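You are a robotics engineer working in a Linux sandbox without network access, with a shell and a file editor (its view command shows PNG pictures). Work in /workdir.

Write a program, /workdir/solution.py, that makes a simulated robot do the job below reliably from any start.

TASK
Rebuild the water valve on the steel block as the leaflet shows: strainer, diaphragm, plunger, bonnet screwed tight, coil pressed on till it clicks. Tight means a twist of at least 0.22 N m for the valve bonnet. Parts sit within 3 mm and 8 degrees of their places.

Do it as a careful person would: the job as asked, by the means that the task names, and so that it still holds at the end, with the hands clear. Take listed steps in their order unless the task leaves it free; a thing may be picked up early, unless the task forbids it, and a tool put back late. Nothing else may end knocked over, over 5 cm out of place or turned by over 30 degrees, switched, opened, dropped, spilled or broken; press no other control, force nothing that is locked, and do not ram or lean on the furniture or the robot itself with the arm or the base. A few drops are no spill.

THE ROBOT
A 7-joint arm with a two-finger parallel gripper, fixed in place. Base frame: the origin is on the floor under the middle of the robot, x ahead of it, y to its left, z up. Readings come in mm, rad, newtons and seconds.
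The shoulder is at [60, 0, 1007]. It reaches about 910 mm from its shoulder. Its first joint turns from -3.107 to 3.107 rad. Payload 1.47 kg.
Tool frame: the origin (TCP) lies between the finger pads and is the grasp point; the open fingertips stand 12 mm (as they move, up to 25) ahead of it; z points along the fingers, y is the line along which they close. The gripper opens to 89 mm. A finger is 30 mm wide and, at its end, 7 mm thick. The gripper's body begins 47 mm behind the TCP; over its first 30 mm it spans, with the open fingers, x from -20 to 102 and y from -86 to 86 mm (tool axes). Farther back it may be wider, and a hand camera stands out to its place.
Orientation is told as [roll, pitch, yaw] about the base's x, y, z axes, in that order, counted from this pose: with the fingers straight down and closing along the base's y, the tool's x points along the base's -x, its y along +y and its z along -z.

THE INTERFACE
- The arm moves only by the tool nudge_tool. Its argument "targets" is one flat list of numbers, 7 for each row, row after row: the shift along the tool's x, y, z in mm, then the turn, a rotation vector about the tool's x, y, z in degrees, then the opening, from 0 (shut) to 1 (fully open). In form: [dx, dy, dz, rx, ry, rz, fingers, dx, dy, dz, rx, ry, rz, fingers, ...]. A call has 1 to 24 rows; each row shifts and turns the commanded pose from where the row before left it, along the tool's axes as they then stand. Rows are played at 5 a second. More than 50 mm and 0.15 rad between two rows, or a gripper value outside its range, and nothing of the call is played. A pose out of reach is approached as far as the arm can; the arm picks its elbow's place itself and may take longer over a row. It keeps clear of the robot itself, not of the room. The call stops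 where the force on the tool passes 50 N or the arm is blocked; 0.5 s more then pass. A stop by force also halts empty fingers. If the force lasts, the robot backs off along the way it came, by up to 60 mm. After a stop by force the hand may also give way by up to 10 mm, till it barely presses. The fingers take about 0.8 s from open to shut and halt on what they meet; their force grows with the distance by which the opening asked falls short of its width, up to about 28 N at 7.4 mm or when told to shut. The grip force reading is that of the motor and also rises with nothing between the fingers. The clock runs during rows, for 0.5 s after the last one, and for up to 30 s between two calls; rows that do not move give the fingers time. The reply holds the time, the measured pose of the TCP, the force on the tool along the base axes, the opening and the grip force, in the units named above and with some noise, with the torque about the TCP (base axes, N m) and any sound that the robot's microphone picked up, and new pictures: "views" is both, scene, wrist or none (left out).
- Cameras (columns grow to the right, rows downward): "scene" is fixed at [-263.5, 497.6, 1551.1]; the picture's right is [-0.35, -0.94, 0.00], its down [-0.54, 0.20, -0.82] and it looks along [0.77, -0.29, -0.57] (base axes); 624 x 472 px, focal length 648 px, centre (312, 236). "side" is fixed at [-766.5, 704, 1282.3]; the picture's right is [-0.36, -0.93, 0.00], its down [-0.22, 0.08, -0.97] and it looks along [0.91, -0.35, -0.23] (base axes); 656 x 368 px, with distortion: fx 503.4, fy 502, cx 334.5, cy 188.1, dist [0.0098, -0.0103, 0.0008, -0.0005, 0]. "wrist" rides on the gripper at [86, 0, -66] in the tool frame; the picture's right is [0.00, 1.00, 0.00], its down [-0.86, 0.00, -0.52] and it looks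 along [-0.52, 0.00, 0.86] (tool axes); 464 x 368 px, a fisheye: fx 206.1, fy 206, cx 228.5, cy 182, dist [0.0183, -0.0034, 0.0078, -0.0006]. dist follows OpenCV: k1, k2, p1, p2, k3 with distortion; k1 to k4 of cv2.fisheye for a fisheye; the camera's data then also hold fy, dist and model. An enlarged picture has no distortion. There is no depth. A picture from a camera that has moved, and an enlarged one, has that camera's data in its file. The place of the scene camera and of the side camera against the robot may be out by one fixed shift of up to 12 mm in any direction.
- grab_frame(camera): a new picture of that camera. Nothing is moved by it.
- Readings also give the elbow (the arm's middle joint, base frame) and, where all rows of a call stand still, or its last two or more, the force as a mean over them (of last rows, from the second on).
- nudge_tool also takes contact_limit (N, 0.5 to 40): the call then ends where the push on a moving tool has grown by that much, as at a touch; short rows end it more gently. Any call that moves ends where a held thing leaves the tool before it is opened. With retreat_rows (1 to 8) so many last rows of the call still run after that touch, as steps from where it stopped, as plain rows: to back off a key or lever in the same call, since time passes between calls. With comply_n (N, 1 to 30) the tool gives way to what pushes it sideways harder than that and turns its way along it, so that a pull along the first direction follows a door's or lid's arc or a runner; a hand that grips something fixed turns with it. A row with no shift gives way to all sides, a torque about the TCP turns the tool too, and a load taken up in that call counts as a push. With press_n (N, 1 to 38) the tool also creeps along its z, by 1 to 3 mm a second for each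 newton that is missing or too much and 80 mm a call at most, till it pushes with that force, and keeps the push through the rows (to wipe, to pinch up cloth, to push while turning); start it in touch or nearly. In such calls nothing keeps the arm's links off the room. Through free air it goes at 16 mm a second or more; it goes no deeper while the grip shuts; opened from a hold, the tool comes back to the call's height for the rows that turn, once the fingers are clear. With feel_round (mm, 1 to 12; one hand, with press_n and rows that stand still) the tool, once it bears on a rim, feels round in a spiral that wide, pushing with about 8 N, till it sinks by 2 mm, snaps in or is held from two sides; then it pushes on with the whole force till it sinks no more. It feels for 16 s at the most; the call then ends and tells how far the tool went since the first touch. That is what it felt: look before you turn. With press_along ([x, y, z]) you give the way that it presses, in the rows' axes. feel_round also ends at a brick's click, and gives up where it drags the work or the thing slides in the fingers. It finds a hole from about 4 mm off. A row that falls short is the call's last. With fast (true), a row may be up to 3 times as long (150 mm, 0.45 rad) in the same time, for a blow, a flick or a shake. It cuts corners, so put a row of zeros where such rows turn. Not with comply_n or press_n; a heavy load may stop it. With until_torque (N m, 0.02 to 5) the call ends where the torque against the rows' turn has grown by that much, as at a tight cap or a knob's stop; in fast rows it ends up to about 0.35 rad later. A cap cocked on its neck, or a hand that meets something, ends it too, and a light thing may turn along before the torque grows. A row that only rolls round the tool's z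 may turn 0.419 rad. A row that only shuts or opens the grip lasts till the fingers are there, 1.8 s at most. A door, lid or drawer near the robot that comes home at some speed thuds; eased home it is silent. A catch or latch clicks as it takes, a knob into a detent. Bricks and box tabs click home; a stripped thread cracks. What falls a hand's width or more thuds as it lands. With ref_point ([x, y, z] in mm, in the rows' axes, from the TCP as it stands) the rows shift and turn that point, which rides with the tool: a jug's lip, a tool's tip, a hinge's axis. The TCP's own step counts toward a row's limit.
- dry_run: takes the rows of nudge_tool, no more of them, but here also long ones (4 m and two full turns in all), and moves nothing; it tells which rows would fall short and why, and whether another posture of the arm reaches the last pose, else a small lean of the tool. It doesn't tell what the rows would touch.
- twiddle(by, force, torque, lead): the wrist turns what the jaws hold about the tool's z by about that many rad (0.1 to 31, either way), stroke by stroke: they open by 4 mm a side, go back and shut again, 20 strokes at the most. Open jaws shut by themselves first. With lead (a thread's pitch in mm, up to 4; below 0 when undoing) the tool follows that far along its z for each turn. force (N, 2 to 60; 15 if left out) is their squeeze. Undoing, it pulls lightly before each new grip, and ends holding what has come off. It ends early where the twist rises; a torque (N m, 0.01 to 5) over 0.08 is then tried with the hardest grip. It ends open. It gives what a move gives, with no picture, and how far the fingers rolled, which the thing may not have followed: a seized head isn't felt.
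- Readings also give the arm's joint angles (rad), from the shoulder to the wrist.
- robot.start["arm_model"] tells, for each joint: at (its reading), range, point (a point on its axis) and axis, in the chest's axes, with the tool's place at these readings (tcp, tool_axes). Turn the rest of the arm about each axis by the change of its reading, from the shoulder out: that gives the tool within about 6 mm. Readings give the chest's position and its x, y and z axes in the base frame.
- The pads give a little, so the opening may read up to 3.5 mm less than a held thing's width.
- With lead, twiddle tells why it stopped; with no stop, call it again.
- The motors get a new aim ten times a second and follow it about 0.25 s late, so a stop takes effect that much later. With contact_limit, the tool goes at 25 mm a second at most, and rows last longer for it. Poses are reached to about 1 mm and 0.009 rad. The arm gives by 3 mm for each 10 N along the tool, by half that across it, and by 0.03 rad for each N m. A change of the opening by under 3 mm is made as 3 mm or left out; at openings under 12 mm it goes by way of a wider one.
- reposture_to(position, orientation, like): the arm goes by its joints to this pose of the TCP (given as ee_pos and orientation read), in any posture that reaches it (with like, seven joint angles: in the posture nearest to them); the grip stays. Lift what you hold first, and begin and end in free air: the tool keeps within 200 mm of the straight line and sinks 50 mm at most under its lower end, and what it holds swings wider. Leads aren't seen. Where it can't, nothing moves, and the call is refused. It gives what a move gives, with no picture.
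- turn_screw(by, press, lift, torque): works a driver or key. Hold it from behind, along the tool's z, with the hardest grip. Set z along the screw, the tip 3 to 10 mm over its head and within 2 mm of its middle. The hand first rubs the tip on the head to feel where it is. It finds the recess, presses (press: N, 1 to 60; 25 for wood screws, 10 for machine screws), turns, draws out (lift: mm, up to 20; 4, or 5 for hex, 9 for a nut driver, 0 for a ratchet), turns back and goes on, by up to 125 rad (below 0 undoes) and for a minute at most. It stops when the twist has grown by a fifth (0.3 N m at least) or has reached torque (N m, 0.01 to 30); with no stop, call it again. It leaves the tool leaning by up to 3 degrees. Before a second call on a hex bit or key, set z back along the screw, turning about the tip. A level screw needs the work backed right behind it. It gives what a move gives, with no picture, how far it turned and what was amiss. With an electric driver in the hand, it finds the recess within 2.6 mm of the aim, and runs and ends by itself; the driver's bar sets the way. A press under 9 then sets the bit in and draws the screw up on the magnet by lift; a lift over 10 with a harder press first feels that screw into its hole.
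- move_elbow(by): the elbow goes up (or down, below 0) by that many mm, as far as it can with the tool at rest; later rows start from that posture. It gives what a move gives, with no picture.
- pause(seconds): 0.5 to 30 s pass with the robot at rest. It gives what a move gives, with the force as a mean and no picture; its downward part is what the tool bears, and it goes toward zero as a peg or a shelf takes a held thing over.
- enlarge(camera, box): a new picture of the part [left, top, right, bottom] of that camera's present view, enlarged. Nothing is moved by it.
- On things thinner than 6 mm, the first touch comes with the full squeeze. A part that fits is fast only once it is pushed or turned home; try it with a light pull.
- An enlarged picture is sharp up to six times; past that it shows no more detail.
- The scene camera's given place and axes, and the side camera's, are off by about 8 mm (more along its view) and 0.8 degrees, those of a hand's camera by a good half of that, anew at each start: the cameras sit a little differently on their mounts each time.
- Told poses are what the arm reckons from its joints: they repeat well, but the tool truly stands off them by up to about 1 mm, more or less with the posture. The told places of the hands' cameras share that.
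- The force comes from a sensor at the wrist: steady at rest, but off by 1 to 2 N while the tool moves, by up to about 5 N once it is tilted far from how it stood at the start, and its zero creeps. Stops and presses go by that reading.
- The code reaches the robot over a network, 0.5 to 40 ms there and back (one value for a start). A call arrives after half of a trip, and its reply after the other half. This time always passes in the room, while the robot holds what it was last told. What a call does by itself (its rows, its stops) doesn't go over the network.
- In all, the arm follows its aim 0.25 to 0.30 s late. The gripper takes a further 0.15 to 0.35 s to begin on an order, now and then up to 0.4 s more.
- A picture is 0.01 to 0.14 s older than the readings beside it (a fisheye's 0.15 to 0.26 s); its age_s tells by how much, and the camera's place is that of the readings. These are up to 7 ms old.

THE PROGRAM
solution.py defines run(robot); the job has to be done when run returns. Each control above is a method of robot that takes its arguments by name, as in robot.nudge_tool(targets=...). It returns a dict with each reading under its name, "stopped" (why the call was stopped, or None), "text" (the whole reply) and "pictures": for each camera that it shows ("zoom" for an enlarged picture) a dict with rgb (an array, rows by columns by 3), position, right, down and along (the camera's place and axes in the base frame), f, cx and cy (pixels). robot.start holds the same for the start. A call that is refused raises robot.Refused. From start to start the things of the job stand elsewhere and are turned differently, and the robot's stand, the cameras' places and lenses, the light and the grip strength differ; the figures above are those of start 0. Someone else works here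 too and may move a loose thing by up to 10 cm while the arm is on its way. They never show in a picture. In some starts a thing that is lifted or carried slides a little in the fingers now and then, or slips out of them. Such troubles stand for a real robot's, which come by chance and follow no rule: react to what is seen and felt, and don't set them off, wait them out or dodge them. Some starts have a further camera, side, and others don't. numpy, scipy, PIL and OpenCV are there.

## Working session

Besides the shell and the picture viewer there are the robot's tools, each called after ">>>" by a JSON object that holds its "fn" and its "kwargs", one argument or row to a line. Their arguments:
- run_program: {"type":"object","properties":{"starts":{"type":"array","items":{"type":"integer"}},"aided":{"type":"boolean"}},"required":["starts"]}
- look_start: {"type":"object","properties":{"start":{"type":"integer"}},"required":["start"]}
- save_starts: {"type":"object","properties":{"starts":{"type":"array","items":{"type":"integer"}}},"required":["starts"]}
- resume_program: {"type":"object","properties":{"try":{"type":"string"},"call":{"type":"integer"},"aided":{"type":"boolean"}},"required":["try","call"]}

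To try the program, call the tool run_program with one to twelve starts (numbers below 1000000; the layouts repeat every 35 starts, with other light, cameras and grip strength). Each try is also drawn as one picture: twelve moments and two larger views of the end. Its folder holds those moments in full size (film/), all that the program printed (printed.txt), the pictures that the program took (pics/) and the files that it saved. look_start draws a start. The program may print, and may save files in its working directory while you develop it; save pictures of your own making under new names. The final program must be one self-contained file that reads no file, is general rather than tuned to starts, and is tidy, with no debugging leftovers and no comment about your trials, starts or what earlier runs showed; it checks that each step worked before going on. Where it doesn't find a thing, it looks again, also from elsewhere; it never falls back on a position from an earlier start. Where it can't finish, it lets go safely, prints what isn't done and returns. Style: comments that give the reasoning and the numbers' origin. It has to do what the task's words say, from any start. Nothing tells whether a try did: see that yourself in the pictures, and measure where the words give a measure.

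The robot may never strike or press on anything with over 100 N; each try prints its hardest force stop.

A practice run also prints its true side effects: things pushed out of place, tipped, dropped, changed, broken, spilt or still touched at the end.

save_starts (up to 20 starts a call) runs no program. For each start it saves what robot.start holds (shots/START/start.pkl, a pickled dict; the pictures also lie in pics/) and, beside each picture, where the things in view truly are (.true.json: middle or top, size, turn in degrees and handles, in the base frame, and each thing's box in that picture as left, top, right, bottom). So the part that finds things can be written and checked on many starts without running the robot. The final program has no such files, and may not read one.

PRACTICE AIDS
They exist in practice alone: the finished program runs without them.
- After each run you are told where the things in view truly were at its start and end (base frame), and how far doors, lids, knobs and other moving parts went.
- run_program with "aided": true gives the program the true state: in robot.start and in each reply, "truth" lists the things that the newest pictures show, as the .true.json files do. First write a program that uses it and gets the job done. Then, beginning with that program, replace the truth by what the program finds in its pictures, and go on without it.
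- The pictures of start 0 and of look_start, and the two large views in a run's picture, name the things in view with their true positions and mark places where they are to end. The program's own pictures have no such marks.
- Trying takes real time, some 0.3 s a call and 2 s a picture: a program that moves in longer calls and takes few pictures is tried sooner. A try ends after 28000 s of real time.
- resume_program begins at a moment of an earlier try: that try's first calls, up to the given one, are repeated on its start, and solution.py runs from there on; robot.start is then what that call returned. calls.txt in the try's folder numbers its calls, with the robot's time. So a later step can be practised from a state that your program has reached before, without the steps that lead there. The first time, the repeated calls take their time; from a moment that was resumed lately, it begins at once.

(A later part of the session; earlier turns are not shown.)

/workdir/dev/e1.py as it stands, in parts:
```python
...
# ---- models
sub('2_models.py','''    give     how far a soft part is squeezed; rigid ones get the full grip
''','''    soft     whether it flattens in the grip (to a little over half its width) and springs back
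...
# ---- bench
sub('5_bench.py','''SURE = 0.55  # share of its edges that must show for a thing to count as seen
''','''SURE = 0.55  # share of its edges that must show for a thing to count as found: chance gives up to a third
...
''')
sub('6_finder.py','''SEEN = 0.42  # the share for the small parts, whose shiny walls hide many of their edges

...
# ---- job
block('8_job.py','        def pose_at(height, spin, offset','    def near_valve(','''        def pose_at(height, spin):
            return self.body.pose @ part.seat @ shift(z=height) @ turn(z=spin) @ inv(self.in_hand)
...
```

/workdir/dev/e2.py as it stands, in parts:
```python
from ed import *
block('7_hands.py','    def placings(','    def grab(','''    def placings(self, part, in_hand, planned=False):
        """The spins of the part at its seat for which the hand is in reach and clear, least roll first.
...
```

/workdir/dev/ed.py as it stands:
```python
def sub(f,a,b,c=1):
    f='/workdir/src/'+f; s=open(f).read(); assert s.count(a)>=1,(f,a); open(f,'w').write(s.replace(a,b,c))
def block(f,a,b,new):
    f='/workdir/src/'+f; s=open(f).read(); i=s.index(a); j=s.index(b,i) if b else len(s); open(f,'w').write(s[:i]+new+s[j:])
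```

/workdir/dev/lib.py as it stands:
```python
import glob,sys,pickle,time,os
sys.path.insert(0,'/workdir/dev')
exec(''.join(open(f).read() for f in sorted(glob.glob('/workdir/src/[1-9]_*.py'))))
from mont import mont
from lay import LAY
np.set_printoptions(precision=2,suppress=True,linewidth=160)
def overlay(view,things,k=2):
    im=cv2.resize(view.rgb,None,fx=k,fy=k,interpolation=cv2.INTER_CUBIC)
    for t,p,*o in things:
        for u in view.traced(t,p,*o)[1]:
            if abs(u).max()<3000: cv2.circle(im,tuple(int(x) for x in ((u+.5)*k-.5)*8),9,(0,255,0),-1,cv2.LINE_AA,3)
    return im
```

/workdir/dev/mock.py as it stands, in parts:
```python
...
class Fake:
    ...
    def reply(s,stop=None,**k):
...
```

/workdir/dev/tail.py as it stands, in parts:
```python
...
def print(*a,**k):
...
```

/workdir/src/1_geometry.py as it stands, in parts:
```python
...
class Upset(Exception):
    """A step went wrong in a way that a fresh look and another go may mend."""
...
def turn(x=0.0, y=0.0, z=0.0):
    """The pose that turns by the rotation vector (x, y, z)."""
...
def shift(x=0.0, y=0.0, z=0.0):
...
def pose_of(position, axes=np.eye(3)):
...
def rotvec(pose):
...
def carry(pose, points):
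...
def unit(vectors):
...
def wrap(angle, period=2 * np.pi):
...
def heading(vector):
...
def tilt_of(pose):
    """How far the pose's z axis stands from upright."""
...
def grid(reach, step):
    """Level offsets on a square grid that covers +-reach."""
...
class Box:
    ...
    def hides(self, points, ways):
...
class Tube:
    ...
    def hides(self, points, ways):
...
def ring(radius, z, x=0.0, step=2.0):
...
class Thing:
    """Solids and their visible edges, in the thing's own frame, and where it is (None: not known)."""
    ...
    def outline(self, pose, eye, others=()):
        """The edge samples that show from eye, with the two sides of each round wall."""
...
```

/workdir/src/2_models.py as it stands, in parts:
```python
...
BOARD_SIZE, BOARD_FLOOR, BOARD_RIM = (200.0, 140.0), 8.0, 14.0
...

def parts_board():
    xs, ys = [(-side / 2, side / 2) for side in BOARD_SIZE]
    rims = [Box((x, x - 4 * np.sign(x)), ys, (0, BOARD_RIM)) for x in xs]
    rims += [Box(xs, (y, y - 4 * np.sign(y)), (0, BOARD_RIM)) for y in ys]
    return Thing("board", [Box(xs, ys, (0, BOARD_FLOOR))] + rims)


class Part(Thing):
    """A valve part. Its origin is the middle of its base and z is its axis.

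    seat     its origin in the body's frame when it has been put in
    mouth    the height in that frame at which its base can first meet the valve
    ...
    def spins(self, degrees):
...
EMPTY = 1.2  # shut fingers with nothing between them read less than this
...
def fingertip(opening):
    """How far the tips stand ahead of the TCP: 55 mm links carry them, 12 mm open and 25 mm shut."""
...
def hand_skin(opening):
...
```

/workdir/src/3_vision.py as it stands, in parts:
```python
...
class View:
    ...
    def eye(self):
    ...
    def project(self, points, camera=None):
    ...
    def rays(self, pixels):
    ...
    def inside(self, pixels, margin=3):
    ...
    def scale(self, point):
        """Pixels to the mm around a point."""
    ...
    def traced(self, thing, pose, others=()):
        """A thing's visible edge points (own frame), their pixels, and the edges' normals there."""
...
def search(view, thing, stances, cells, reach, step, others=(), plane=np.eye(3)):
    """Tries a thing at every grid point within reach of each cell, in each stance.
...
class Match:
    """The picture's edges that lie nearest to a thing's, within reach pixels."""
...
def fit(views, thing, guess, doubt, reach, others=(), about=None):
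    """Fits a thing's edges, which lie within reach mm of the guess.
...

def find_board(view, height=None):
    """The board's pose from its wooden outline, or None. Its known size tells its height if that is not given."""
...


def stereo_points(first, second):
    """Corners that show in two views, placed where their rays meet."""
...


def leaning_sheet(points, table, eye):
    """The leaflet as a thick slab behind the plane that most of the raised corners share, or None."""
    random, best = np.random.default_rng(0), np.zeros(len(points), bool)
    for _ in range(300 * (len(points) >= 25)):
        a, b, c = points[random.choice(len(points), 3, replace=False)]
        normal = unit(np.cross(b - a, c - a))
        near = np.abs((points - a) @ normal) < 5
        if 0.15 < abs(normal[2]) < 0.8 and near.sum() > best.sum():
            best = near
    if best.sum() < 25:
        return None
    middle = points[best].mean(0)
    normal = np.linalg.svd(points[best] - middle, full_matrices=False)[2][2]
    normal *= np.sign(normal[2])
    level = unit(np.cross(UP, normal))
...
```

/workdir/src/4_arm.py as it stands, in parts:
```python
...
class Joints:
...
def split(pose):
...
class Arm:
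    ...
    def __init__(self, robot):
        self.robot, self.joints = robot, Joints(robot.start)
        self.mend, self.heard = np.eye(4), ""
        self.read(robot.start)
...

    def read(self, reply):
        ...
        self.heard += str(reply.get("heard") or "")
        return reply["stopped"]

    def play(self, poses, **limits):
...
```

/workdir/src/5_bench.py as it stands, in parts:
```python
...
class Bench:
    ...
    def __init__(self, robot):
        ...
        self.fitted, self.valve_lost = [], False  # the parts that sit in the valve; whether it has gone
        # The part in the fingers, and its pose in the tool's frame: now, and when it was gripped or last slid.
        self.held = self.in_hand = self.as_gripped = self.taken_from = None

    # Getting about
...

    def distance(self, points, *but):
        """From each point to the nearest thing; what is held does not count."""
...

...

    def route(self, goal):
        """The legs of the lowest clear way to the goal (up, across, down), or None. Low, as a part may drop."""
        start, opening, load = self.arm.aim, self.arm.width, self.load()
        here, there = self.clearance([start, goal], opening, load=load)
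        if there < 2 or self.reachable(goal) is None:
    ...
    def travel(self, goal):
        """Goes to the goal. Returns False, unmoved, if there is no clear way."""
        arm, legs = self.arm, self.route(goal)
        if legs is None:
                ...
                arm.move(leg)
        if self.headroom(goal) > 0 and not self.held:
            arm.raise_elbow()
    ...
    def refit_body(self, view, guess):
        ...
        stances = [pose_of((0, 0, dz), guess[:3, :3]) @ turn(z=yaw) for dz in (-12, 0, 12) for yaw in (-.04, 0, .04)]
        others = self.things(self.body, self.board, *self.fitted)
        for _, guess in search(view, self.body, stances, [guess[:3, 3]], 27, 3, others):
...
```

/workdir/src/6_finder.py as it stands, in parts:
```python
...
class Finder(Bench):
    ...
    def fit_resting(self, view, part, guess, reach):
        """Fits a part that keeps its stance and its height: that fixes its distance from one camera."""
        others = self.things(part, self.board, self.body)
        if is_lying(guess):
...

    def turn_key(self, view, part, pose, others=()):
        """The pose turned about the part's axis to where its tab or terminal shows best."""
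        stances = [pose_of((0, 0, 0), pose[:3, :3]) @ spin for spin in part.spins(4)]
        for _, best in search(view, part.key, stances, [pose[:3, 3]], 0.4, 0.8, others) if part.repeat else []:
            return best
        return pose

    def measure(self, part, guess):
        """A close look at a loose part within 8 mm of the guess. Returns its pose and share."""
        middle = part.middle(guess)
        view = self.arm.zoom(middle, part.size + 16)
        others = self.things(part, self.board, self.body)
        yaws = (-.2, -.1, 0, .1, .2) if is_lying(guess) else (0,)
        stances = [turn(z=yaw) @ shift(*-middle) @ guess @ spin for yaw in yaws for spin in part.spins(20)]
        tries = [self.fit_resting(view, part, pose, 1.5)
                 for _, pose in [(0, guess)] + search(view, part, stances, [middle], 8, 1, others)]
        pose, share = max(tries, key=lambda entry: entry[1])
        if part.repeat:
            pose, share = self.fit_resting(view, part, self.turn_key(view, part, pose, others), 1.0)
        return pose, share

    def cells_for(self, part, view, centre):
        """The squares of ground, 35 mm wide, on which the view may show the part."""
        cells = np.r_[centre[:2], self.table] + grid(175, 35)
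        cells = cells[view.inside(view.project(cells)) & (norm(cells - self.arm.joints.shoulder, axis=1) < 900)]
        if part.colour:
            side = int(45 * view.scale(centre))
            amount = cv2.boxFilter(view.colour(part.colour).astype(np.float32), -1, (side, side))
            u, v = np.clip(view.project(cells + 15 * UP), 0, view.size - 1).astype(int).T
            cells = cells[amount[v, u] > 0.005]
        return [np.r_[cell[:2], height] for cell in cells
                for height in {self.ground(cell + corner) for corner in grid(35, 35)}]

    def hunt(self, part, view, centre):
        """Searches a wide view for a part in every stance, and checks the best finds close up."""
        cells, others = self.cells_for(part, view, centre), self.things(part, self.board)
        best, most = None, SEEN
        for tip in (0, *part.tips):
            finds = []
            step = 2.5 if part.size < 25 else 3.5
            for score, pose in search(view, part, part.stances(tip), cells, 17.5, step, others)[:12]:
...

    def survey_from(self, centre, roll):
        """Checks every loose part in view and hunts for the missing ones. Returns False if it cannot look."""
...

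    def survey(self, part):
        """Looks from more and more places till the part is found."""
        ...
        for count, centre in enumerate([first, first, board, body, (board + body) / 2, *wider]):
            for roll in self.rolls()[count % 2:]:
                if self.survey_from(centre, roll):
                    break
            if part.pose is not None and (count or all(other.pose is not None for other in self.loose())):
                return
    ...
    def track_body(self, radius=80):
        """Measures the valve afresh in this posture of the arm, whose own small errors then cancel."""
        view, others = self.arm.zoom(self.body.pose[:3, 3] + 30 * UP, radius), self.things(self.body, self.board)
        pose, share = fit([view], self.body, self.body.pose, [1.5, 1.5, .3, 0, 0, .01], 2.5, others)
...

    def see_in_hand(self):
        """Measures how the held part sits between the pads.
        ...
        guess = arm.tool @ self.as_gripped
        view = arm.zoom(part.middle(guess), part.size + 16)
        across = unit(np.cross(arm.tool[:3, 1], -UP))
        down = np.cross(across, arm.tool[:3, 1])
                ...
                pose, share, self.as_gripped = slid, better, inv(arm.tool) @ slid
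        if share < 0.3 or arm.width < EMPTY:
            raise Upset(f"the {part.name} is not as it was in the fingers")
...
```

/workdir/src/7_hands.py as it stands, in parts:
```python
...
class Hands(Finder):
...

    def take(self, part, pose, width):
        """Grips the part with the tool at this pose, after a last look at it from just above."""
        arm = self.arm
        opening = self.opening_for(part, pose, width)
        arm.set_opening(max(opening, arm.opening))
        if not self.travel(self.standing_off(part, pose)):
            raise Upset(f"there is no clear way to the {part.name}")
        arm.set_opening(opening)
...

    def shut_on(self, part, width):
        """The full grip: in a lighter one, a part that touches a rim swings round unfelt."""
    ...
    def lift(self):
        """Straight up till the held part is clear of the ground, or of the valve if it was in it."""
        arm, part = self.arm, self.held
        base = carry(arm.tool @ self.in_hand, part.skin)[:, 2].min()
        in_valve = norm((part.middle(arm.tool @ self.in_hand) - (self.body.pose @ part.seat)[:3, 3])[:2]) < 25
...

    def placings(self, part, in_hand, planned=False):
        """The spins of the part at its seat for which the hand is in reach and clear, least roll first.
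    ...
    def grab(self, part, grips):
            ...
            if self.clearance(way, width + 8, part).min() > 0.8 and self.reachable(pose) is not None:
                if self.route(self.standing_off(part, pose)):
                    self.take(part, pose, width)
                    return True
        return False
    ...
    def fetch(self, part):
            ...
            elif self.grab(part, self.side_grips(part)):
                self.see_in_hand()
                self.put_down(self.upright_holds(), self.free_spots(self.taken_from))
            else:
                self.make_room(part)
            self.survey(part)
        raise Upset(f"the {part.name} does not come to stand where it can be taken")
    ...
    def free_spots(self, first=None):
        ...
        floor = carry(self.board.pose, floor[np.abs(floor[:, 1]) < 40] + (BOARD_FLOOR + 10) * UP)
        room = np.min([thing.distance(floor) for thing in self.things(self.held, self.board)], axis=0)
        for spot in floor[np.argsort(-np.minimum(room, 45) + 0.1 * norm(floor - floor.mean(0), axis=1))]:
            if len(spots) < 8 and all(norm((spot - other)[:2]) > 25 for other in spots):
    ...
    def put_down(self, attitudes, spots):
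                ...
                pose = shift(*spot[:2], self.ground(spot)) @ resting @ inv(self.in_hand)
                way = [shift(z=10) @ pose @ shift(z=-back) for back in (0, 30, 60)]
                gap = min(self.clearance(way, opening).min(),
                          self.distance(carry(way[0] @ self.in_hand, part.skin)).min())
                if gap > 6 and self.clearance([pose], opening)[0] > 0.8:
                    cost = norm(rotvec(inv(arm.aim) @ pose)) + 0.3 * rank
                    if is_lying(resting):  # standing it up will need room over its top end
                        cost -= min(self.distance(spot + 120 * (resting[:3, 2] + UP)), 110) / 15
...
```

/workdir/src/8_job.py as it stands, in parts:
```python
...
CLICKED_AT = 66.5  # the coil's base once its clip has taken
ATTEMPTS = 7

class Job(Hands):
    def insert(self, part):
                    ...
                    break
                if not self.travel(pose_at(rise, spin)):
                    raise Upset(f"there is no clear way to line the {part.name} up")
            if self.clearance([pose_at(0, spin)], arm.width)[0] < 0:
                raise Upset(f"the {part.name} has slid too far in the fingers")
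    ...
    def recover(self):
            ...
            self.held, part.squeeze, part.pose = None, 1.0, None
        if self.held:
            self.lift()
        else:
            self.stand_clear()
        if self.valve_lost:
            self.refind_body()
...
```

```bash
cd /workdir && cp -r src dev/src_024 && cd dev && cat > e3.py <<'E'
from ed import *
# --- board with its socket
block('2_models.py','def parts_board():','class Part(Thing)','''def parts_board():
    """A tray with a ring-shaped socket on its floor. The ring's edges tell which way round it lies."""
    xs, ys = [(-side / 2, side / 2) for side in BOARD_SIZE]
    rims = [Box((x, x - 4 * np.sign(x)), ys, (0, BOARD_RIM)) for x in xs]
    rims += [Box(xs, (y, y - 4 * np.sign(y)), (0, BOARD_RIM)) for y in ys]
    socket = Box((51.5, 69.5), (-42.5, -24.5), (0, 15))
    edges = [ring(radius, 15, step=1.5) + (60.5, -33.5, 0, 0, 0, 0) for radius in (6, 9)]
    return Thing("board", [Box(xs, ys, (0, BOARD_FLOOR)), *rims, socket], edges)


''')
# --- leaflet
sub('3_vision.py','''    random, best = np.random.default_rng(0), np.zeros(len(points), bool)
    for _ in range(300 * (len(points) >= 25)):
        a, b, c = points[random.choice(len(points), 3, replace=False)]
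        normal = unit(np.cross(b - a, c - a))
        near = np.abs((points - a) @ normal) < 5
        if 0.15 < abs(normal[2]) < 0.8 and near.sum() > best.sum():
            best = near
    if best.sum() < 25:
        return None
''','''    random, best = np.random.default_rng(0), np.zeros(len(points), bool)
    high = points[:, 2] > table + 75  # lower ones may belong to the valve or its parts
    for _ in range(300 * (high.sum() >= 12)):
        a, b, c = random.choice(points[high], 3, replace=False)
        normal = unit(np.cross(b - a, c - a))
        near = np.abs((points - a) @ normal) < 5
        # Its stand leans it at about 60 degrees.
        if 0.3 < abs(normal[2]) < 0.7 and near.sum() + near[high].sum() > best.sum() + best[high].sum():
            best = near
    if best.sum() < 25 or best[high].sum() < 12:
        return None
''')
sub('3_vision.py','''def find_board(view''','''def crossing(eyes, points):
    """The point nearest to the lines of sight from each eye through its point."""
    across = [np.eye(3) - np.outer(way, way) for way in unit(np.subtract(points, eyes))]
    return np.linalg.solve(sum(across), sum(a @ eye for a, eye in zip(across, eyes)))


def find_board(view''')
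# --- arm
sub('4_arm.py','''self.mend, self.heard = np.eye(4), ""''','''self.mend, self.heard, self.dropped = np.eye(4), "", False''')
sub('4_arm.py','''        return reply["stopped"]
''','''        self.dropped |= "left the tool" in (reply["stopped"] or "")
        return reply["stopped"]
''')
# --- bench
sub('5_bench.py','''    def distance(self, points, *but):''','''    def screens(self, *but):
        """The things that may hide another's edges, and whose places are known well enough to say where."""
        return self.things(self.board, self.leaflet, *but)

    def distance(self, points, *but):''')
sub('5_bench.py','''    def route(self, goal):''','''    def route(self, goal, opening):''')
sub('5_bench.py','''        start, opening, load = self.arm.aim, self.arm.width, self.load()
''','''        start, load = self.arm.aim, self.load()
''')
block('5_bench.py','        arm, legs = self.arm, self.route(goal)','        if self.headroom(goal) > 0 and','''        arm, legs = self.arm, self.route(goal, self.arm.width)
        if legs is None:
            return False
        for leg in legs:
            step = inv(arm.aim) @ leg[-1]
            # Going down among things, it feels its way. A big turn would upset the force's reading.
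            if self.headroom(leg[-1]) < min(30, self.headroom(arm.aim) - 1) and norm(rotvec(step)) < 0.4:
                if arm.feel(*leg, force=8, step=5):
                    raise Upset("the hand met something on its way down")
                arm.move(leg[-1:])
            elif norm(step[:3, 3]) > 0.1 or norm(rotvec(step)) > 0.001:
                arm.move(leg)
''')
sub('5_bench.py','others = self.things(self.body, self.board, *self.fitted)','others = self.screens(self.body, *self.fitted)')
sub('5_bench.py','''        # The part in the fingers, and its pose in the tool's frame: now, and when it was gripped or last slid.
        self.held = self.in_hand = self.as_gripped = self.taken_from = None
''','''        # The part in the fingers, and its pose in the tool's frame: now, and when it was gripped or last slid.
        self.held = self.in_hand = self.as_gripped = self.held_width = self.taken_from = None
''')
# --- finder
sub('6_finder.py','self.things(part, self.board, self.body)','self.screens(part, self.body)',9)
sub('6_finder.py','self.things(part, self.board)','self.screens(part)',9)
sub('6_finder.py','self.things(self.body, self.board)','self.screens(self.body)',9)
block('6_finder.py','    def turn_key','    def cells_for','''    def turn_key(self, view, part, pose, others=()):
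        """The pose turned about the part's axis to where its tab or terminal shows best.

        Edges are counted, not shared out: a terminal behind the coil shows little, but misses nothing.
        """
        reach = max(1.5, 0.4 * view.scale(pose[:3, 3]))

        def found_less_missed(turned):
            match = Match(view, part.key, turned, reach, others)
            return len(match.points) - 0.5 * (len(match.sought) - len(match.points))

        return max((pose @ spin for spin in part.spins(2)), key=found_less_missed) if part.repeat else pose

    def close_up(self, part, pose):
        return self.arm.zoom(part.middle(pose), part.size + 16)

    def measure(self, part, guess, view=None):
        """A close look at a loose part within 8 mm of the guess. Returns its pose and share."""
        view, middle = view or self.close_up(part, guess), part.middle(guess)
        others = self.screens(part, self.body)
        yaws = (-.2, -.1, 0, .1, .2) if is_lying(guess) else (0,)
        stances = [turn(z=yaw) @ shift(*-middle) @ guess @ spin for yaw in yaws for spin in part.spins(20)]
        tries = [self.fit_resting(view, part, pose, 1.5)
                 for _, pose in [(0, guess)] + search(view, part, stances, [middle], 8, 1, others)]
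        pose, share = max(tries, key=lambda entry: entry[1])
        if share < SURE:  # a part that fell may be propped on something
            propped, better = fit([view], part, pose, [2, 2, 2, .15, .15, .15], 2.5, others, shift(*middle))
            pose, share = (propped, better) if better > SURE + 0.05 else (pose, share)
        if part.repeat:
            pose, share = self.fit_resting(view, part, self.turn_key(view, part, pose, others), 1.0)
        return pose, share

    def check_stance(self, part, views, poses):
        """Height and lean were taken for granted in each view's pose. Two views together tell them."""
        middle = crossing([view.eye for view in views], [part.middle(pose) for pose in poses])
        guess = shift(*middle - part.middle(poses[-1])) @ poses[-1]
        pose, share = fit(views, part, guess, [2, 2, 2, .1, .1, .1], 1.5, self.screens(part, self.body), shift(*middle))
        # The two views are good to about 0.7 mm and 1 degree; it takes three times that to count.
        rise, lean = part.middle(pose)[2] - part.middle(poses[-1])[2], norm(pose[:3, 2] - poses[-1][:3, 2])
        if share > SEEN and (abs(rise) > 2.1 or lean > 3 * DEG):
            part.pose = pose
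            raise Upset(f"the {part.name} does not rest as it seemed to")

''')
block('6_finder.py','    def survey_from','    def survey(self','''    def review(self, view, centre):
        """Checks every loose part that is in plain view, and hunts for the missing ones."""
        for part in self.loose():
            if part.pose is not None and view.inside(view.project(part.middle()), 20):
                shown = view.traced(part, part.pose, self.screens(part))[0]
                if len(shown) > 0.6 * len(part.outline(part.pose, view.eye)):
                    pose, share = self.fit_resting(view, part, part.pose, 1.5)
                    if share < SURE:
                        pose, share = self.measure(part, part.pose)
                    part.pose = pose if share > SEEN else None
        # The plunger's rings would match the bigger parts too, so those are ruled out first.
        for part in sorted(self.loose(), key=lambda part: (not part.colour, -part.size)):
            if part.pose is None:
                part.pose = self.hunt(part, view, centre)

    def track_board(self, view):
        """The outline gives its place, the socket which way round it lies. If that is hidden, as it was."""
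        def worth(pose):
            share = fit([view], self.board, pose, [3, 3, .1, 0, 0, 0], 3, self.screens())[1]
            return share + 0.1 * pose[:3, 0] @ self.board.pose[:3, 0]

        board = find_board(view, self.table)
        if board is not None:
            self.board.pose = max(board, board @ turn(z=np.pi), key=worth)

''')
sub('6_finder.py','''            for roll in self.rolls()[count % 2:]:
                if self.survey_from(centre, roll):
                    break
''','''            if any(self.go_look(centre, 280, roll) for roll in self.rolls()[count % 2:]):
                view = self.arm.zoom(centre, 185)
                self.track_board(view)
                self.review(view, centre)
''')
block('6_finder.py',"        view = arm.zoom(part.middle(guess), part.size + 16)\n        across",'        if share < 0.3 or','''        view = self.close_up(part, guess)
        across = unit(np.cross(arm.tool[:3, 1], -UP))
        down = np.cross(across, arm.tool[:3, 1])
        pads = pose_of(carry(arm.tool, (fingertip(arm.width) - 8) * UP), np.c_[across, arm.tool[:3, 1], down])
        others, spin = self.screens(part, self.body), 0.05 if part.repeat > np.pi else 0.01
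        pose, share = fit([view], part, guess, [.6, 1, .3, .008, .012, spin], 1.5, others, pads)
        plane = np.array([0.15 * across, down, pads[:3, 1]])  # 2 mm up to 18 mm down, and 1.5 mm across
        for swings, doubt in ([0], .012), (range(-28, 29, 4), .05):  # the simpler change first
            stances = [turn(*pads[:3, 1] * swing * DEG) @ shift(*-pads[:3, 3]) @ guess for swing in swings]
            for _, slid in search(view, part, stances, [pads[:3, 3] + 8 * down], 10.5, 1, others, plane):
                slid, better = fit([view], part, slid, [.4, 1, 2, .008, doubt, spin], 1.5, others, pads)
                change = view.project(carry(slid, part.skin)) - view.project(carry(pose, part.skin))
                if better > share + 0.08 and norm(change, axis=1).mean() > view.scale(pads[:3, 3]):
                    pose, share, self.as_gripped = slid, better, inv(arm.tool) @ slid
''')
sub('6_finder.py','if share < 0.3 or arm.width < EMPTY:','if share < 0.3 or not self.holding():')
sub('6_finder.py','''    def see_in_hand(self):''','''    def holding(self):
        """Whether the grip is still the one that was taken; a soft part creeps by a few tenths."""
        return not self.arm.dropped and abs(self.arm.width - self.held_width) < 2

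    def see_in_hand(self):''')
# --- hands
block('7_hands.py','    def take(self','    def shut_on','''    def approach(self, part, pose):
        """Goes to the stand-off of a grip, looking on the way. Returns the part's pose as seen from there."""
        arm, near, known = self.arm, self.standing_off(part, pose), [(other, other.pose) for other in self.loose()]
        middle, views, poses = part.middle(), [], []
        # Things may have been moved meanwhile. So the first look is from high up, the camera over the part.
        for stop in near @ shift(-70, 0, -50), near:
            if not self.travel(stop):
                if stop is near:
                    raise Upset(f"there is no clear way to the {part.name}")
                continue
            views.append(self.close_up(part, part.pose))
            found, share = self.measure(part, part.pose, views[-1])
            poses.append(found)
            if share < SEEN - 0.07:
                part.mirages.append(middle)
                self.lost_at, part.pose = middle, None
                raise Upset(f"the {part.name} is not where it was")
            if stop is not near:
                self.review(arm.zoom(middle, 120), middle)
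                for other, before in known:  # one that was not found again is at least kept clear of
                    other.pose = before if other.pose is None or other is part else other.pose
        if len(views) == 2:
            self.check_stance(part, views, poses)
        return poses[-1]

    def take(self, part, pose, width, opening):
        """Grips the part with the tool at this pose, corrected by a last look from just above."""
        arm = self.arm
        arm.set_opening(opening)
        found = self.approach(part, pose)
        # The fingers follow the part's axis, and its turn about it only where they hold it by its key.
        change = wrap(heading(found[:3, 2]) - heading(part.pose[:3, 2])) if is_lying(found) else 0.0
        if part.repeat and not is_lying(found):
            change = wrap(heading(found[:3, 0]) - heading(part.pose[:3, 0]), part.repeat)
        pose = shift(*part.middle(found)[:2]) @ turn(z=change) @ shift(*-part.middle()[:2]) @ pose
        part.pose = found
        way = [pose @ shift(z=-back) for back in (0, 15, 30)]
        if abs(change) > 20 * DEG or self.clearance(way, opening, part).min() < 0.3:
            raise Upset(f"the {part.name} or its neighbour has moved")
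        above = pose @ shift(z=-0.8 * norm(pose[:3, 3] - arm.aim[:3, 3]))
        if arm.feel(arm.corrected(above), arm.corrected(pose), force=5, step=3):
            if norm(arm.tool[:3, 3] - pose[:3, 3]) > 2.5:
                raise Upset(f"the fingers met something beside the {part.name}")
            arm.move([shift(z=1) @ arm.aim])  # that was the ground, a little higher than it looked
        self.shut_on(part, width)
        in_hand = inv(arm.tool) @ found
        # The pads have squared it up and centred it.
        axis, middle = in_hand[:3, 2], part.middle(in_hand)
        squaring = turn(*np.cross(axis, (0, -axis[1], 0)) * (abs(axis[1]) < 0.3))
        in_hand = shift(*middle * (1, 0, 1)) @ squaring @ shift(*-middle) @ in_hand
        if part.soft:  # it flattens along the tool's y, so its own y is taken to lie that way
            in_hand = in_hand @ turn(z=heading(in_hand[1, :2]) - np.pi / 2)
            part.squeeze = arm.width / width
        self.held, self.in_hand, self.as_gripped = part, in_hand, in_hand
        self.held_width, self.taken_from, arm.dropped = arm.width, part.middle(), False
        self.lift()

''')
sub('7_hands.py','''                if self.route(self.standing_off(part, pose)):
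                    self.take(part, pose, width)
''','''                opening = self.opening_for(part, pose, width)
                if self.route(self.standing_off(part, pose), opening):
                    self.take(part, pose, width, opening)
''')
sub('7_hands.py','''        room = np.min([thing.distance(floor) for thing in self.things(self.held, self.board)], axis=0)
''','''        room = [thing.distance(floor) for thing in self.things(self.held, self.board)]
        room = np.min(room + [self.board.solids[-1].distance(carry(inv(self.board.pose), floor))], axis=0)
''')
sub('7_hands.py','''                way = [shift(z=10) @ pose @ shift(z=-back) for back in (0, 30, 60)]
                gap = min(self.clearance(way, opening).min(),
                          self.distance(carry(way[0] @ self.in_hand, part.skin)).min())
                if gap > 6 and self.clearance([pose], opening)[0] > 0.8:
                    cost = norm(rotvec(inv(arm.aim) @ pose)) + 0.3 * rank
''','''                swept = [carry(pose @ shift(z=-back), hand_skin(opening)) for back in (0, 30, 60)]
                swept = np.vstack(swept + [carry(pose @ self.in_hand, part.skin)])
                if self.distance(swept + 10 * UP).min() > 6 and self.clearance([pose], opening)[0] > 0.8:
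                    room = min([25] + [other.distance(swept).min() for other in self.screens(part)])
                    cost = norm(rotvec(inv(arm.aim) @ pose)) + 0.3 * rank - room / 6
''')
sub('7_hands.py','''    def placings(self''','''    def let_go_by_feel(self):
        """For a hold that is not known: straight down on to whatever lies below."""
        arm, part = self.arm, self.held
        if arm.width > EMPTY:
            arm.feel(shift(z=self.table + 20 - arm.aim[2, 3]) @ arm.aim, force=4)
        self.held, self.lost_at, part.pose, part.squeeze = None, arm.tool[:3, 3], None, 1.0

    def placings(self''')
# --- job
sub('8_job.py','ATTEMPTS = 7','ATTEMPTS = 10')
sub('8_job.py','''        self.see_in_hand()
        spin = next((s for s in self.placings(part, self.in_hand) if self.travel(pose_at(rise, s))), None)
        if spin is None:
            raise Upset(f"there is no clear way to the valve with the {part.name}")
''','''        def line_up():
            for spin in self.placings(part, self.in_hand):
                if self.travel(pose_at(rise, spin)):
                    return spin
            raise Upset(f"there is no clear way to the valve with the {part.name}")

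        self.see_in_hand()
        spin = line_up()
''')
sub('8_job.py','''                if not self.travel(pose_at(rise, spin)):
                    raise Upset(f"there is no clear way to line the {part.name} up")
''','''                spin = line_up()
''')
block('8_job.py','        arm, part = self.arm, self.held\n        if part and arm.width < EMPTY','        if self.held:\n            self.lift()','''        if self.held:
            self.arm.play([self.arm.aim] * 6)  # fingers that have lost their hold need time to shut
            if not self.holding():
                self.let_go_by_feel()
''')
sub('8_job.py','''            if self.held:
                self.arm.feel(shift(z=self.table + 20 - self.arm.aim[2, 3]) @ self.arm.aim, force=4)
                self.let_go()
''','''            if self.held:
                self.let_go_by_feel()
            self.stand_clear()
''')
E
python3 e3.py && cd .. && ./build.sh && cd dev && cat > t18.py <<'E'
from t1 import *
for run in sorted(glob.glob('../runs/024_start*')+glob.glob('../runs/021_start*')+glob.glob('../runs/023_start*')):
    run=os.path.basename(run)
    try: L,V=load(run)
    except Exception as e: continue
    n=int(run.split('start')[1]); T=LAY[n].get('leaflet'); out=[]
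    F=[v for v in V[:9] if v.fisheye is not None][:4]
    if len(F)<4: continue
    for mend in (np.eye(4),L[-1]['mend'].copy()):
        for v in F: v.mend=mend
        p=np.vstack([stereo_points(F[0],F[1]),stereo_points(F[2],F[3])]); p=p[(p[:,2]>770)&(p[:,2]<1025)]
        s=leaning_sheet(p,750,L[-1]['board'][:3,3])
        out.append(f'{(p[:,2]>825).sum()} None' if s is None else f'{(p[:,2]>825).sum()} y{heading(s.pose[:3,0])/DEG:.0f} t{tilt_of(s.pose)/DEG:.0f} w{(s.solids[0].high-s.solids[0].low)[0]:.0f}')
    sh=[]
    B=parts_board()
    for v in V:
        if v.fisheye is None and v.scale(L[-1]['board'][:3,3])<2 and abs(v.eye[2]-1030)<15 and (b:=find_board(v,750)) is not None:
            b=max(b,b@turn(z=np.pi),key=lambda p:p[0,0])
            sh.append(' '.join(f'{fit([v],B,b@turn(z=f),[3,3,.1,0,0,0],3)[1]:.1f}' for f in (0,np.pi)))
    print(run,T and T['yaw'],out,'|'.join(sh))
E
python3 t18.py
```

```text
021_start1 None ['26 None', '23 None'] 0.0 0.9|0.0 0.9
021_start2 None ['179 y-87 t58 w420', '166 y-87 t57 w420'] 0.1 0.2|0.0 0.3|0.0 0.5|0.1 0.7|0.0 0.7
021_start3 None ['83 y178 t60 w420', '42 y-174 t60 w420'] 0.1 0.9|0.1 0.7|0.0 0.7|0.0 0.7|0.0 0.7|0.0 0.7|0.0 0.7|0.0 0.8
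021_start4 170.0 ['80 y170 t61 w434', '97 y170 t59 w454'] 0.0 0.7|0.0 0.7
021_start5 None ['55 y178 t60 w420', '62 y177 t59 w420'] 0.0 0.8|0.0 0.2|0.0 0.5|0.1 0.6|0.0 0.2|0.2 0.7|0.0 0.7|0.0 0.8
021_start6 None ['71 y-174 t61 w441', '69 y-174 t59 w438'] 0.1 0.4|0.2 0.2|0.0 0.2|0.1 0.7|0.2 0.8|0.0 0.9
021_start7 None ['102 y171 t58 w420', '104 y172 t59 w420'] 0.1 0.9|0.0 0.9|0.1 0.9|0.0 0.7|0.0 0.8|0.1 0.7|0.0 0.8|0.0 0.9
021_start8 -175.0 ['88 y-176 t60 w420', '92 y-176 t61 w420'] 0.1 0.9|0.1 0.3|0.0 0.8|0.1 0.7|0.0 0.9
024_start1 None ['81 y-177 t60 w454', '79 y-177 t60 w452'] 0.2 0.8|0.0 0.7|0.2 0.9|0.1 0.8|0.0 0.7|0.0 0.9
024_start10 176.0 ['53 y180 t61 w420', '54 y-180 t60 w420'] 0.5 0.9|0.1 0.2|0.1 0.6|0.1 0.6|0.0 0.9
024_start11 None ['14 None', '14 None'] 0.1 0.9|0.1 0.8|0.1 0.8|0.0 0.8|0.1 0.7|0.0 0.9|0.0 0.7
024_start12 168.0 ['10 None', '17 y151 t60 w420'] 0.1 0.7|0.5 0.9|0.0 0.2|0.0 0.8|0.0 0.6|0.2 0.7|0.1 0.9
024_start13 -178.0 ['84 y-178 t60 w420', '83 y-178 t60 w420'] 0.2 0.9|0.1 0.3|0.1 0.8|0.0 0.6|0.1 0.7|0.0 0.7|0.0 0.9|0.0 0.8|0.0 0.8|0.0 0.8|0.0 0.8|0.0 0.8|0.0 0.8
024_start3 None ['81 y178 t60 w420', '81 y178 t60 w420'] 0.0 0.9|0.0 0.7|0.1 0.3|0.0 0.2|0.0 0.3|0.1 0.8|0.0 0.9|0.0 0.7
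024_start4 170.0 ['43 y173 t59 w420', '54 y171 t60 w442'] 0.1 0.7|0.0 0.2|0.0 0.7|0.0 0.4|0.0 0.2|0.0 0.2|0.1 0.3|0.1 0.3
024_start9 -48.0 ['66 y-49 t61 w431', '84 y-47 t60 w437'] 0.2 0.1|0.2 0.0|0.2 0.4|0.6 0.1|0.7 0.0
```

```bash
cd /workdir/dev && grep -h map_obs ../runs/024_start1[12]/dbg.txt ../runs/021_start1/dbg.txt; python3 t1.py 024_start11 024_start12 021_start1 && echo ok
```

```text
  [14s pic 4 cpu 0.0] map_obstacles [580.13 161.67 741.7 ] y-113.5 t40.1 w435 clutter 0 TRUE [750.0, -76.0, 883.0] y-178.0 t0
  [60s pic 15 cpu 0.0] map_obstacles [736.15  24.22 741.94] y-177.9 t58.0 w420 clutter 0 TRUE [750.0, -76.0, 883.0] y-178.0 t0
  [92s pic 22 cpu 0.0] map_obstacles [736.52  33.77 749.81] y-175.8 t57.8 w420 clutter 0 TRUE [750.0, -76.0, 883.0] y-178.0 t0
  [15s pic 4 cpu 0.0] map_obstacles [581.77 337.17 732.58] y-91.6 t36.7 w642 clutter 0 TRUE [728.0, 45.0, 883.0] y168.0 t0
  [44s pic 10 cpu 0.0] map_obstacles [725.58 126.45 732.75] y162.0 t60.0 w420 clutter 0 TRUE [728.0, 45.0, 883.0] y168.0 t0
  [78s pic 19 cpu 0.0] map_obstacles [725.77 133.84 749.4 ] y163.0 t59.7 w420 clutter 0 TRUE [728.0, 45.0, 883.0] y168.0 t0
okgrep: ../runs/021_start1/dbg.txt: No such file or directory
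```

View /workdir/v/a.png

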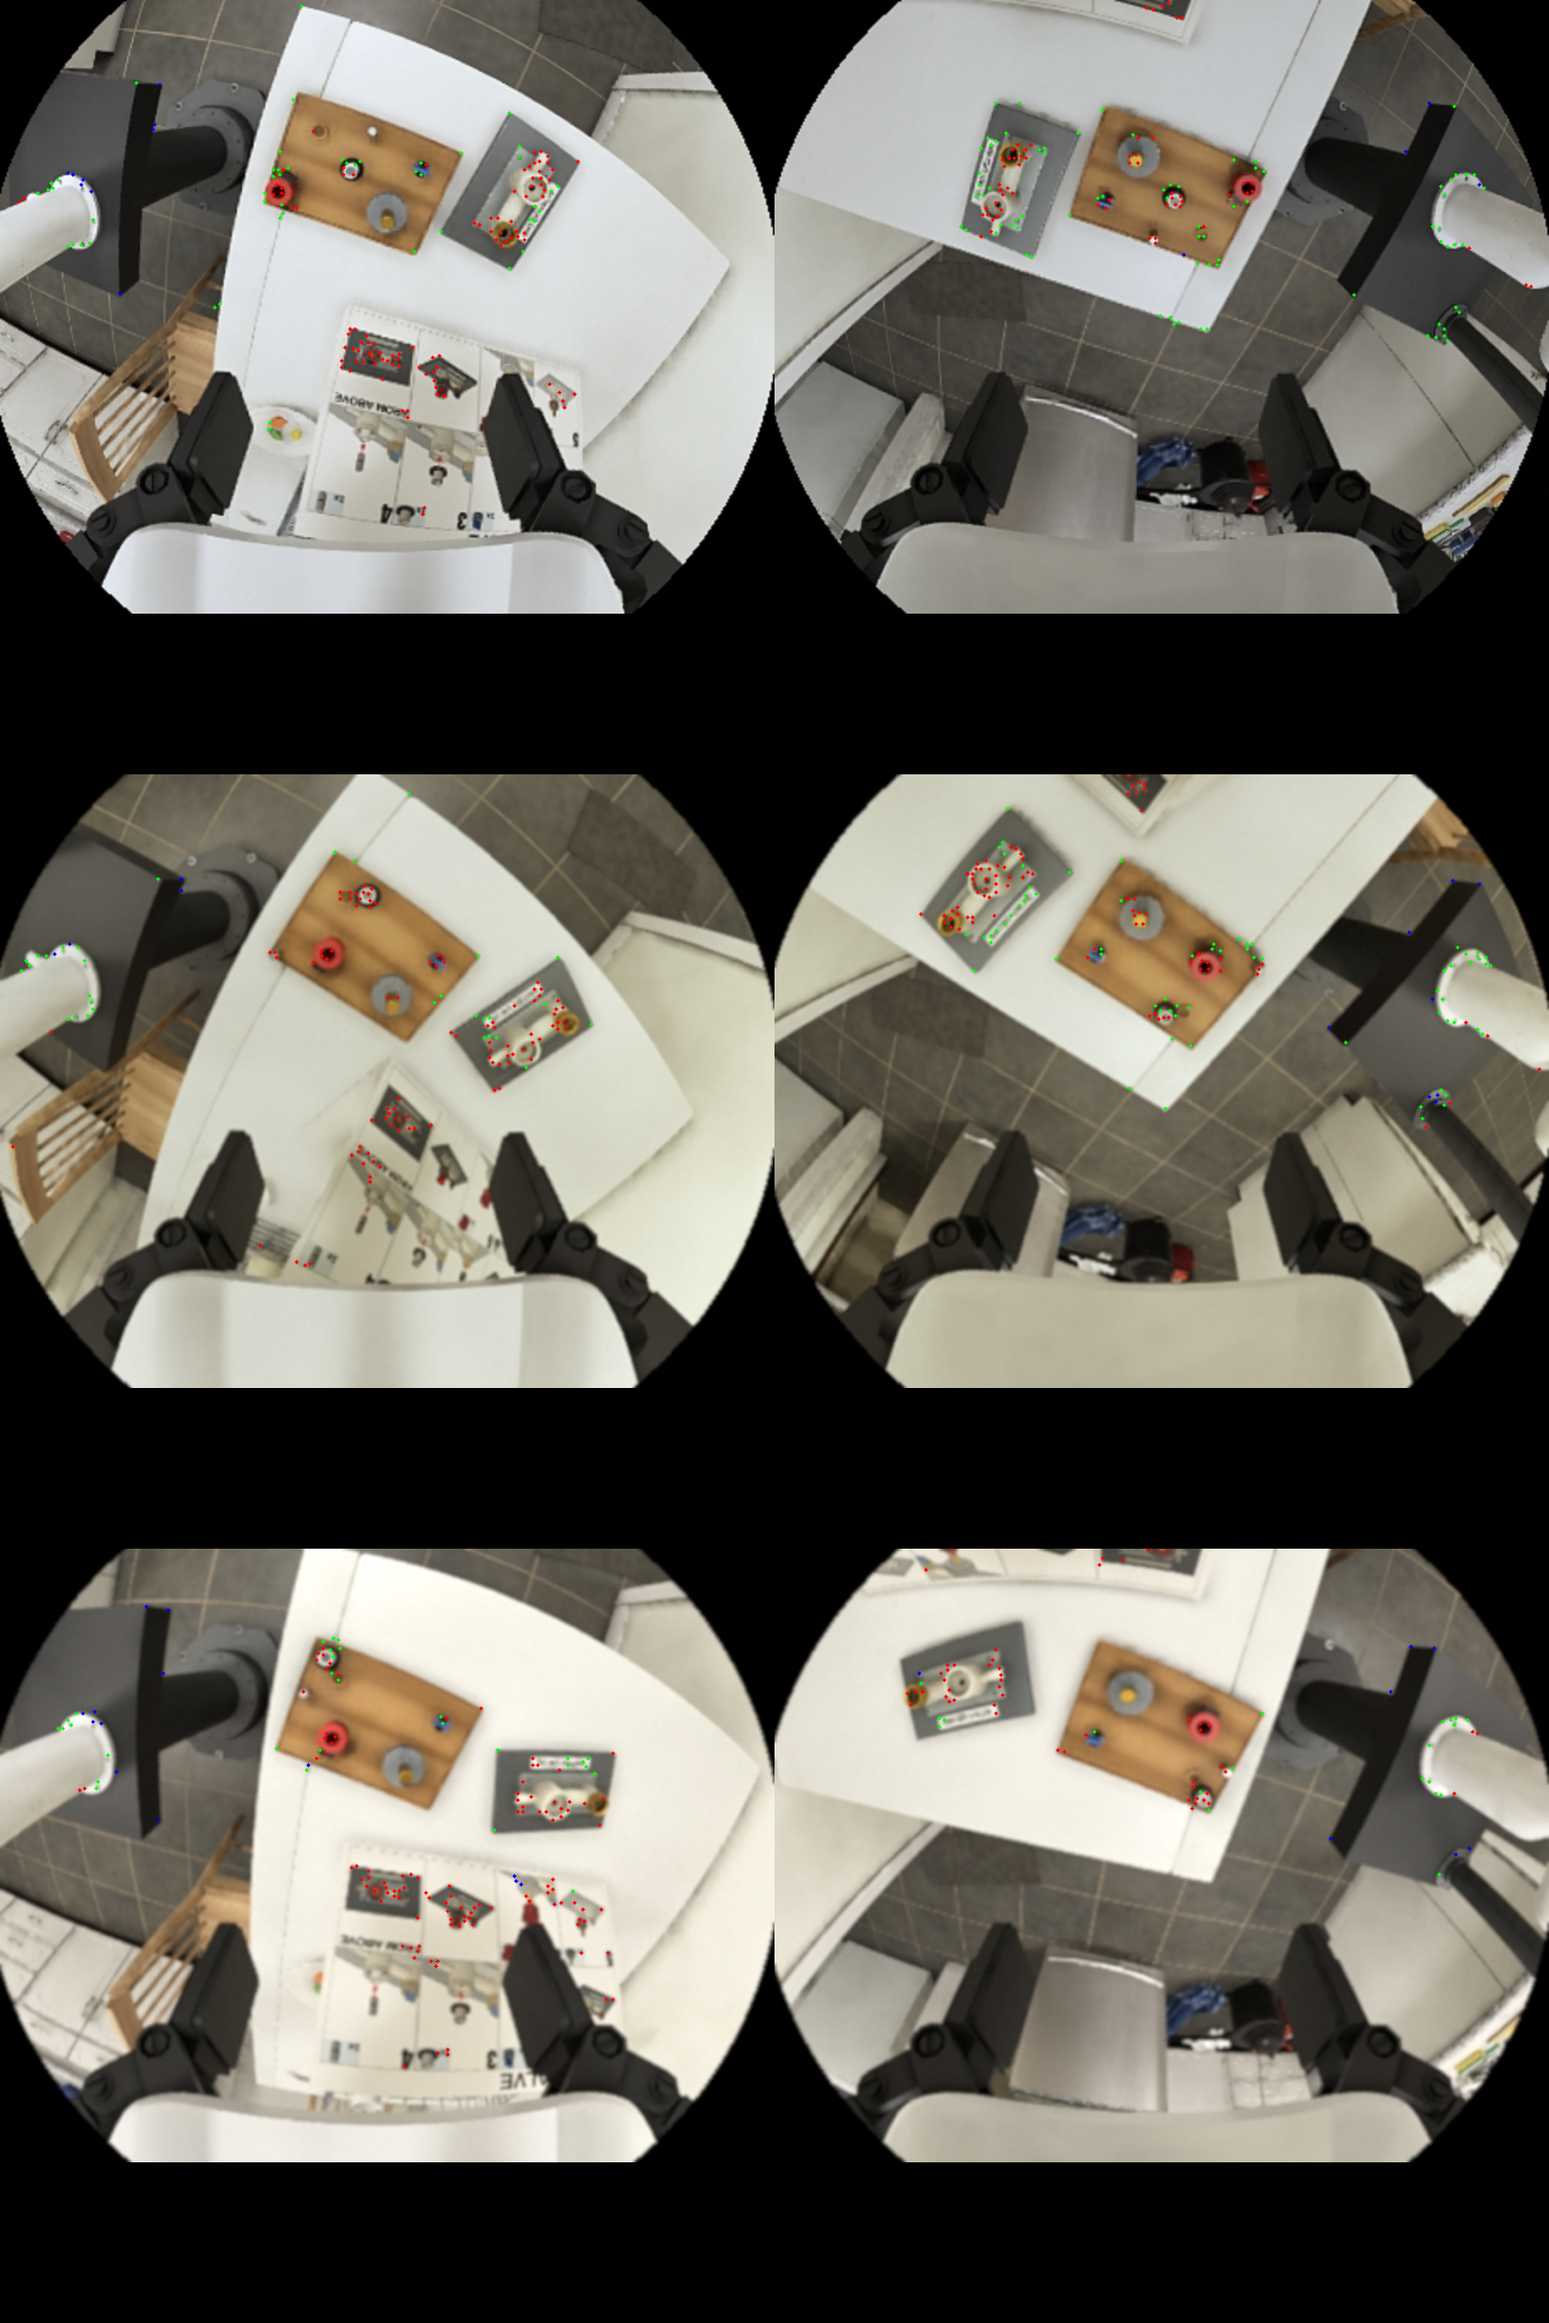

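```bash
cd /workdir/dev && cat > e4.py <<'E'
from ed import *
block('3_vision.py','def stereo_points','def leaning_sheet','''def patches(view, pixels):
    """The 9 x 9 grey values round each of the rows of pixels, scaled so that a dot product tells likeness."""
    spots = pixels.astype(np.float32)[:, :, None] + grid(4.5, 1)[:, :2].astype(np.float32)
    grey = cv2.remap(view.rgb.mean(2, dtype=np.float32), spots.reshape(len(spots), -1, 2), None, cv2.INTER_LINEAR)
    grey = grey.reshape(spots.shape[:3])
    return unit(grey - grey.mean(2, keepdims=True))


def stereo_points(first, second):
    """Corners of the first view, each placed along its ray where the second view clearly shows it too."""
    corners = cv2.goodFeaturesToTrack(cv2.cvtColor(first.rgb, cv2.COLOR_RGB2GRAY), 1200, 0.01, 3)
    nearness, points = np.linspace(1 / 2000, 1 / 80, 170), [np.zeros((0, 3))]  # steps of half a pixel
    for here in np.array_split(corners, len(corners) // 100 + 1) if corners is not None else []:
        tries = first.eye + first.rays(here) / nearness[:, None]
        likeness = (patches(first, here) * patches(second, second.project(tries))).sum(2)
        rows, best = np.arange(len(here)), likeness[:, 1:-1].argmax(1) + 1
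        before, top, after = (likeness[rows, best + k] for k in (-1, 0, 1))
        rival = np.where(np.abs(np.arange(len(nearness)) - best[:, None]) > 4, likeness, 0).max(1)
        best = best + 0.5 * np.clip((before - after) / np.minimum(before - 2 * top + after, -1e-6), -1, 1)
        depth = 1 / np.interp(best, np.arange(len(nearness)), nearness)
        points.append((first.eye + first.rays(here[:, 0]) * depth[:, None])[(top > 0.88) & (1 - rival > 2.5 * (1 - top))])
    points = np.vstack(points)
    return points[~np.any([f.hides(points, view.eye) for view in (first, second) for f in view.fingers], axis=0)]


''')
E
python3 e4.py && time python3 t18.py | cut -c1-90 && python3 t1.py 024_start11 024_start12 021_start1 && echo ok
```

```text
021_start1 None ['141 y-177 t60 w447', '138 y-177 t60 w442'] 0.0 0.9|0.0 0.9
021_start2 None ['258 y-88 t60 w420', '274 y-88 t60 w420'] 0.1 0.2|0.0 0.3|0.0 0.5|0.1 0.7
021_start3 None ['183 y177 t60 w420', '147 y-175 t58 w420'] 0.1 0.9|0.1 0.7|0.0 0.7|0.0 0.
021_start4 170.0 ['148 y170 t61 w464', '163 y170 t61 w469'] 0.0 0.7|0.0 0.7
021_start5 None ['151 y178 t61 w420', '165 y178 t60 w420'] 0.0 0.8|0.0 0.2|0.0 0.5|0.1 0.6
021_start6 None ['139 y-175 t60 w472', '140 y-175 t59 w471'] 0.1 0.4|0.2 0.2|0.0 0.2|0.1 0
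021_start7 None ['209 y171 t60 w420', '214 y171 t60 w420'] 0.1 0.9|0.0 0.9|0.1 0.9|0.0 0.7
021_start8 -175.0 ['192 y-176 t60 w420', '212 y-176 t60 w420'] 0.1 0.9|0.1 0.3|0.0 0.8|0.1
024_start1 None ['143 y-178 t60 w454', '141 y-177 t60 w456'] 0.2 0.8|0.0 0.7|0.2 0.9|0.1 0
024_start10 176.0 ['162 y176 t61 w420', '160 y176 t61 w420'] 0.5 0.9|0.1 0.2|0.1 0.6|0.1 0
024_start11 None ['106 y-178 t60 w459', '116 y-178 t59 w458'] 0.1 0.9|0.1 0.8|0.1 0.8|0.0 
024_start12 168.0 ['118 y168 t59 w420', '125 y171 t59 w420'] 0.1 0.7|0.5 0.9|0.0 0.2|0.0 0
024_start13 -178.0 ['206 y-178 t60 w420', '228 y-178 t60 w440'] 0.2 0.9|0.1 0.3|0.1 0.8|0.
024_start3 None ['184 y177 t61 w420', '181 y178 t60 w420'] 0.0 0.9|0.0 0.7|0.1 0.3|0.0 0.2
024_start4 170.0 ['160 y171 t60 w453', '177 y171 t60 w454'] 0.1 0.7|0.0 0.2|0.0 0.7|0.0 0.
024_start9 -48.0 ['148 y-49 t61 w438', '173 y-47 t61 w438'] 0.2 0.1|0.2 0.0|0.2 0.4|0.6 0.
ok
real	0m35.604s
user	0m34.660s
sys	0m1.830s
```

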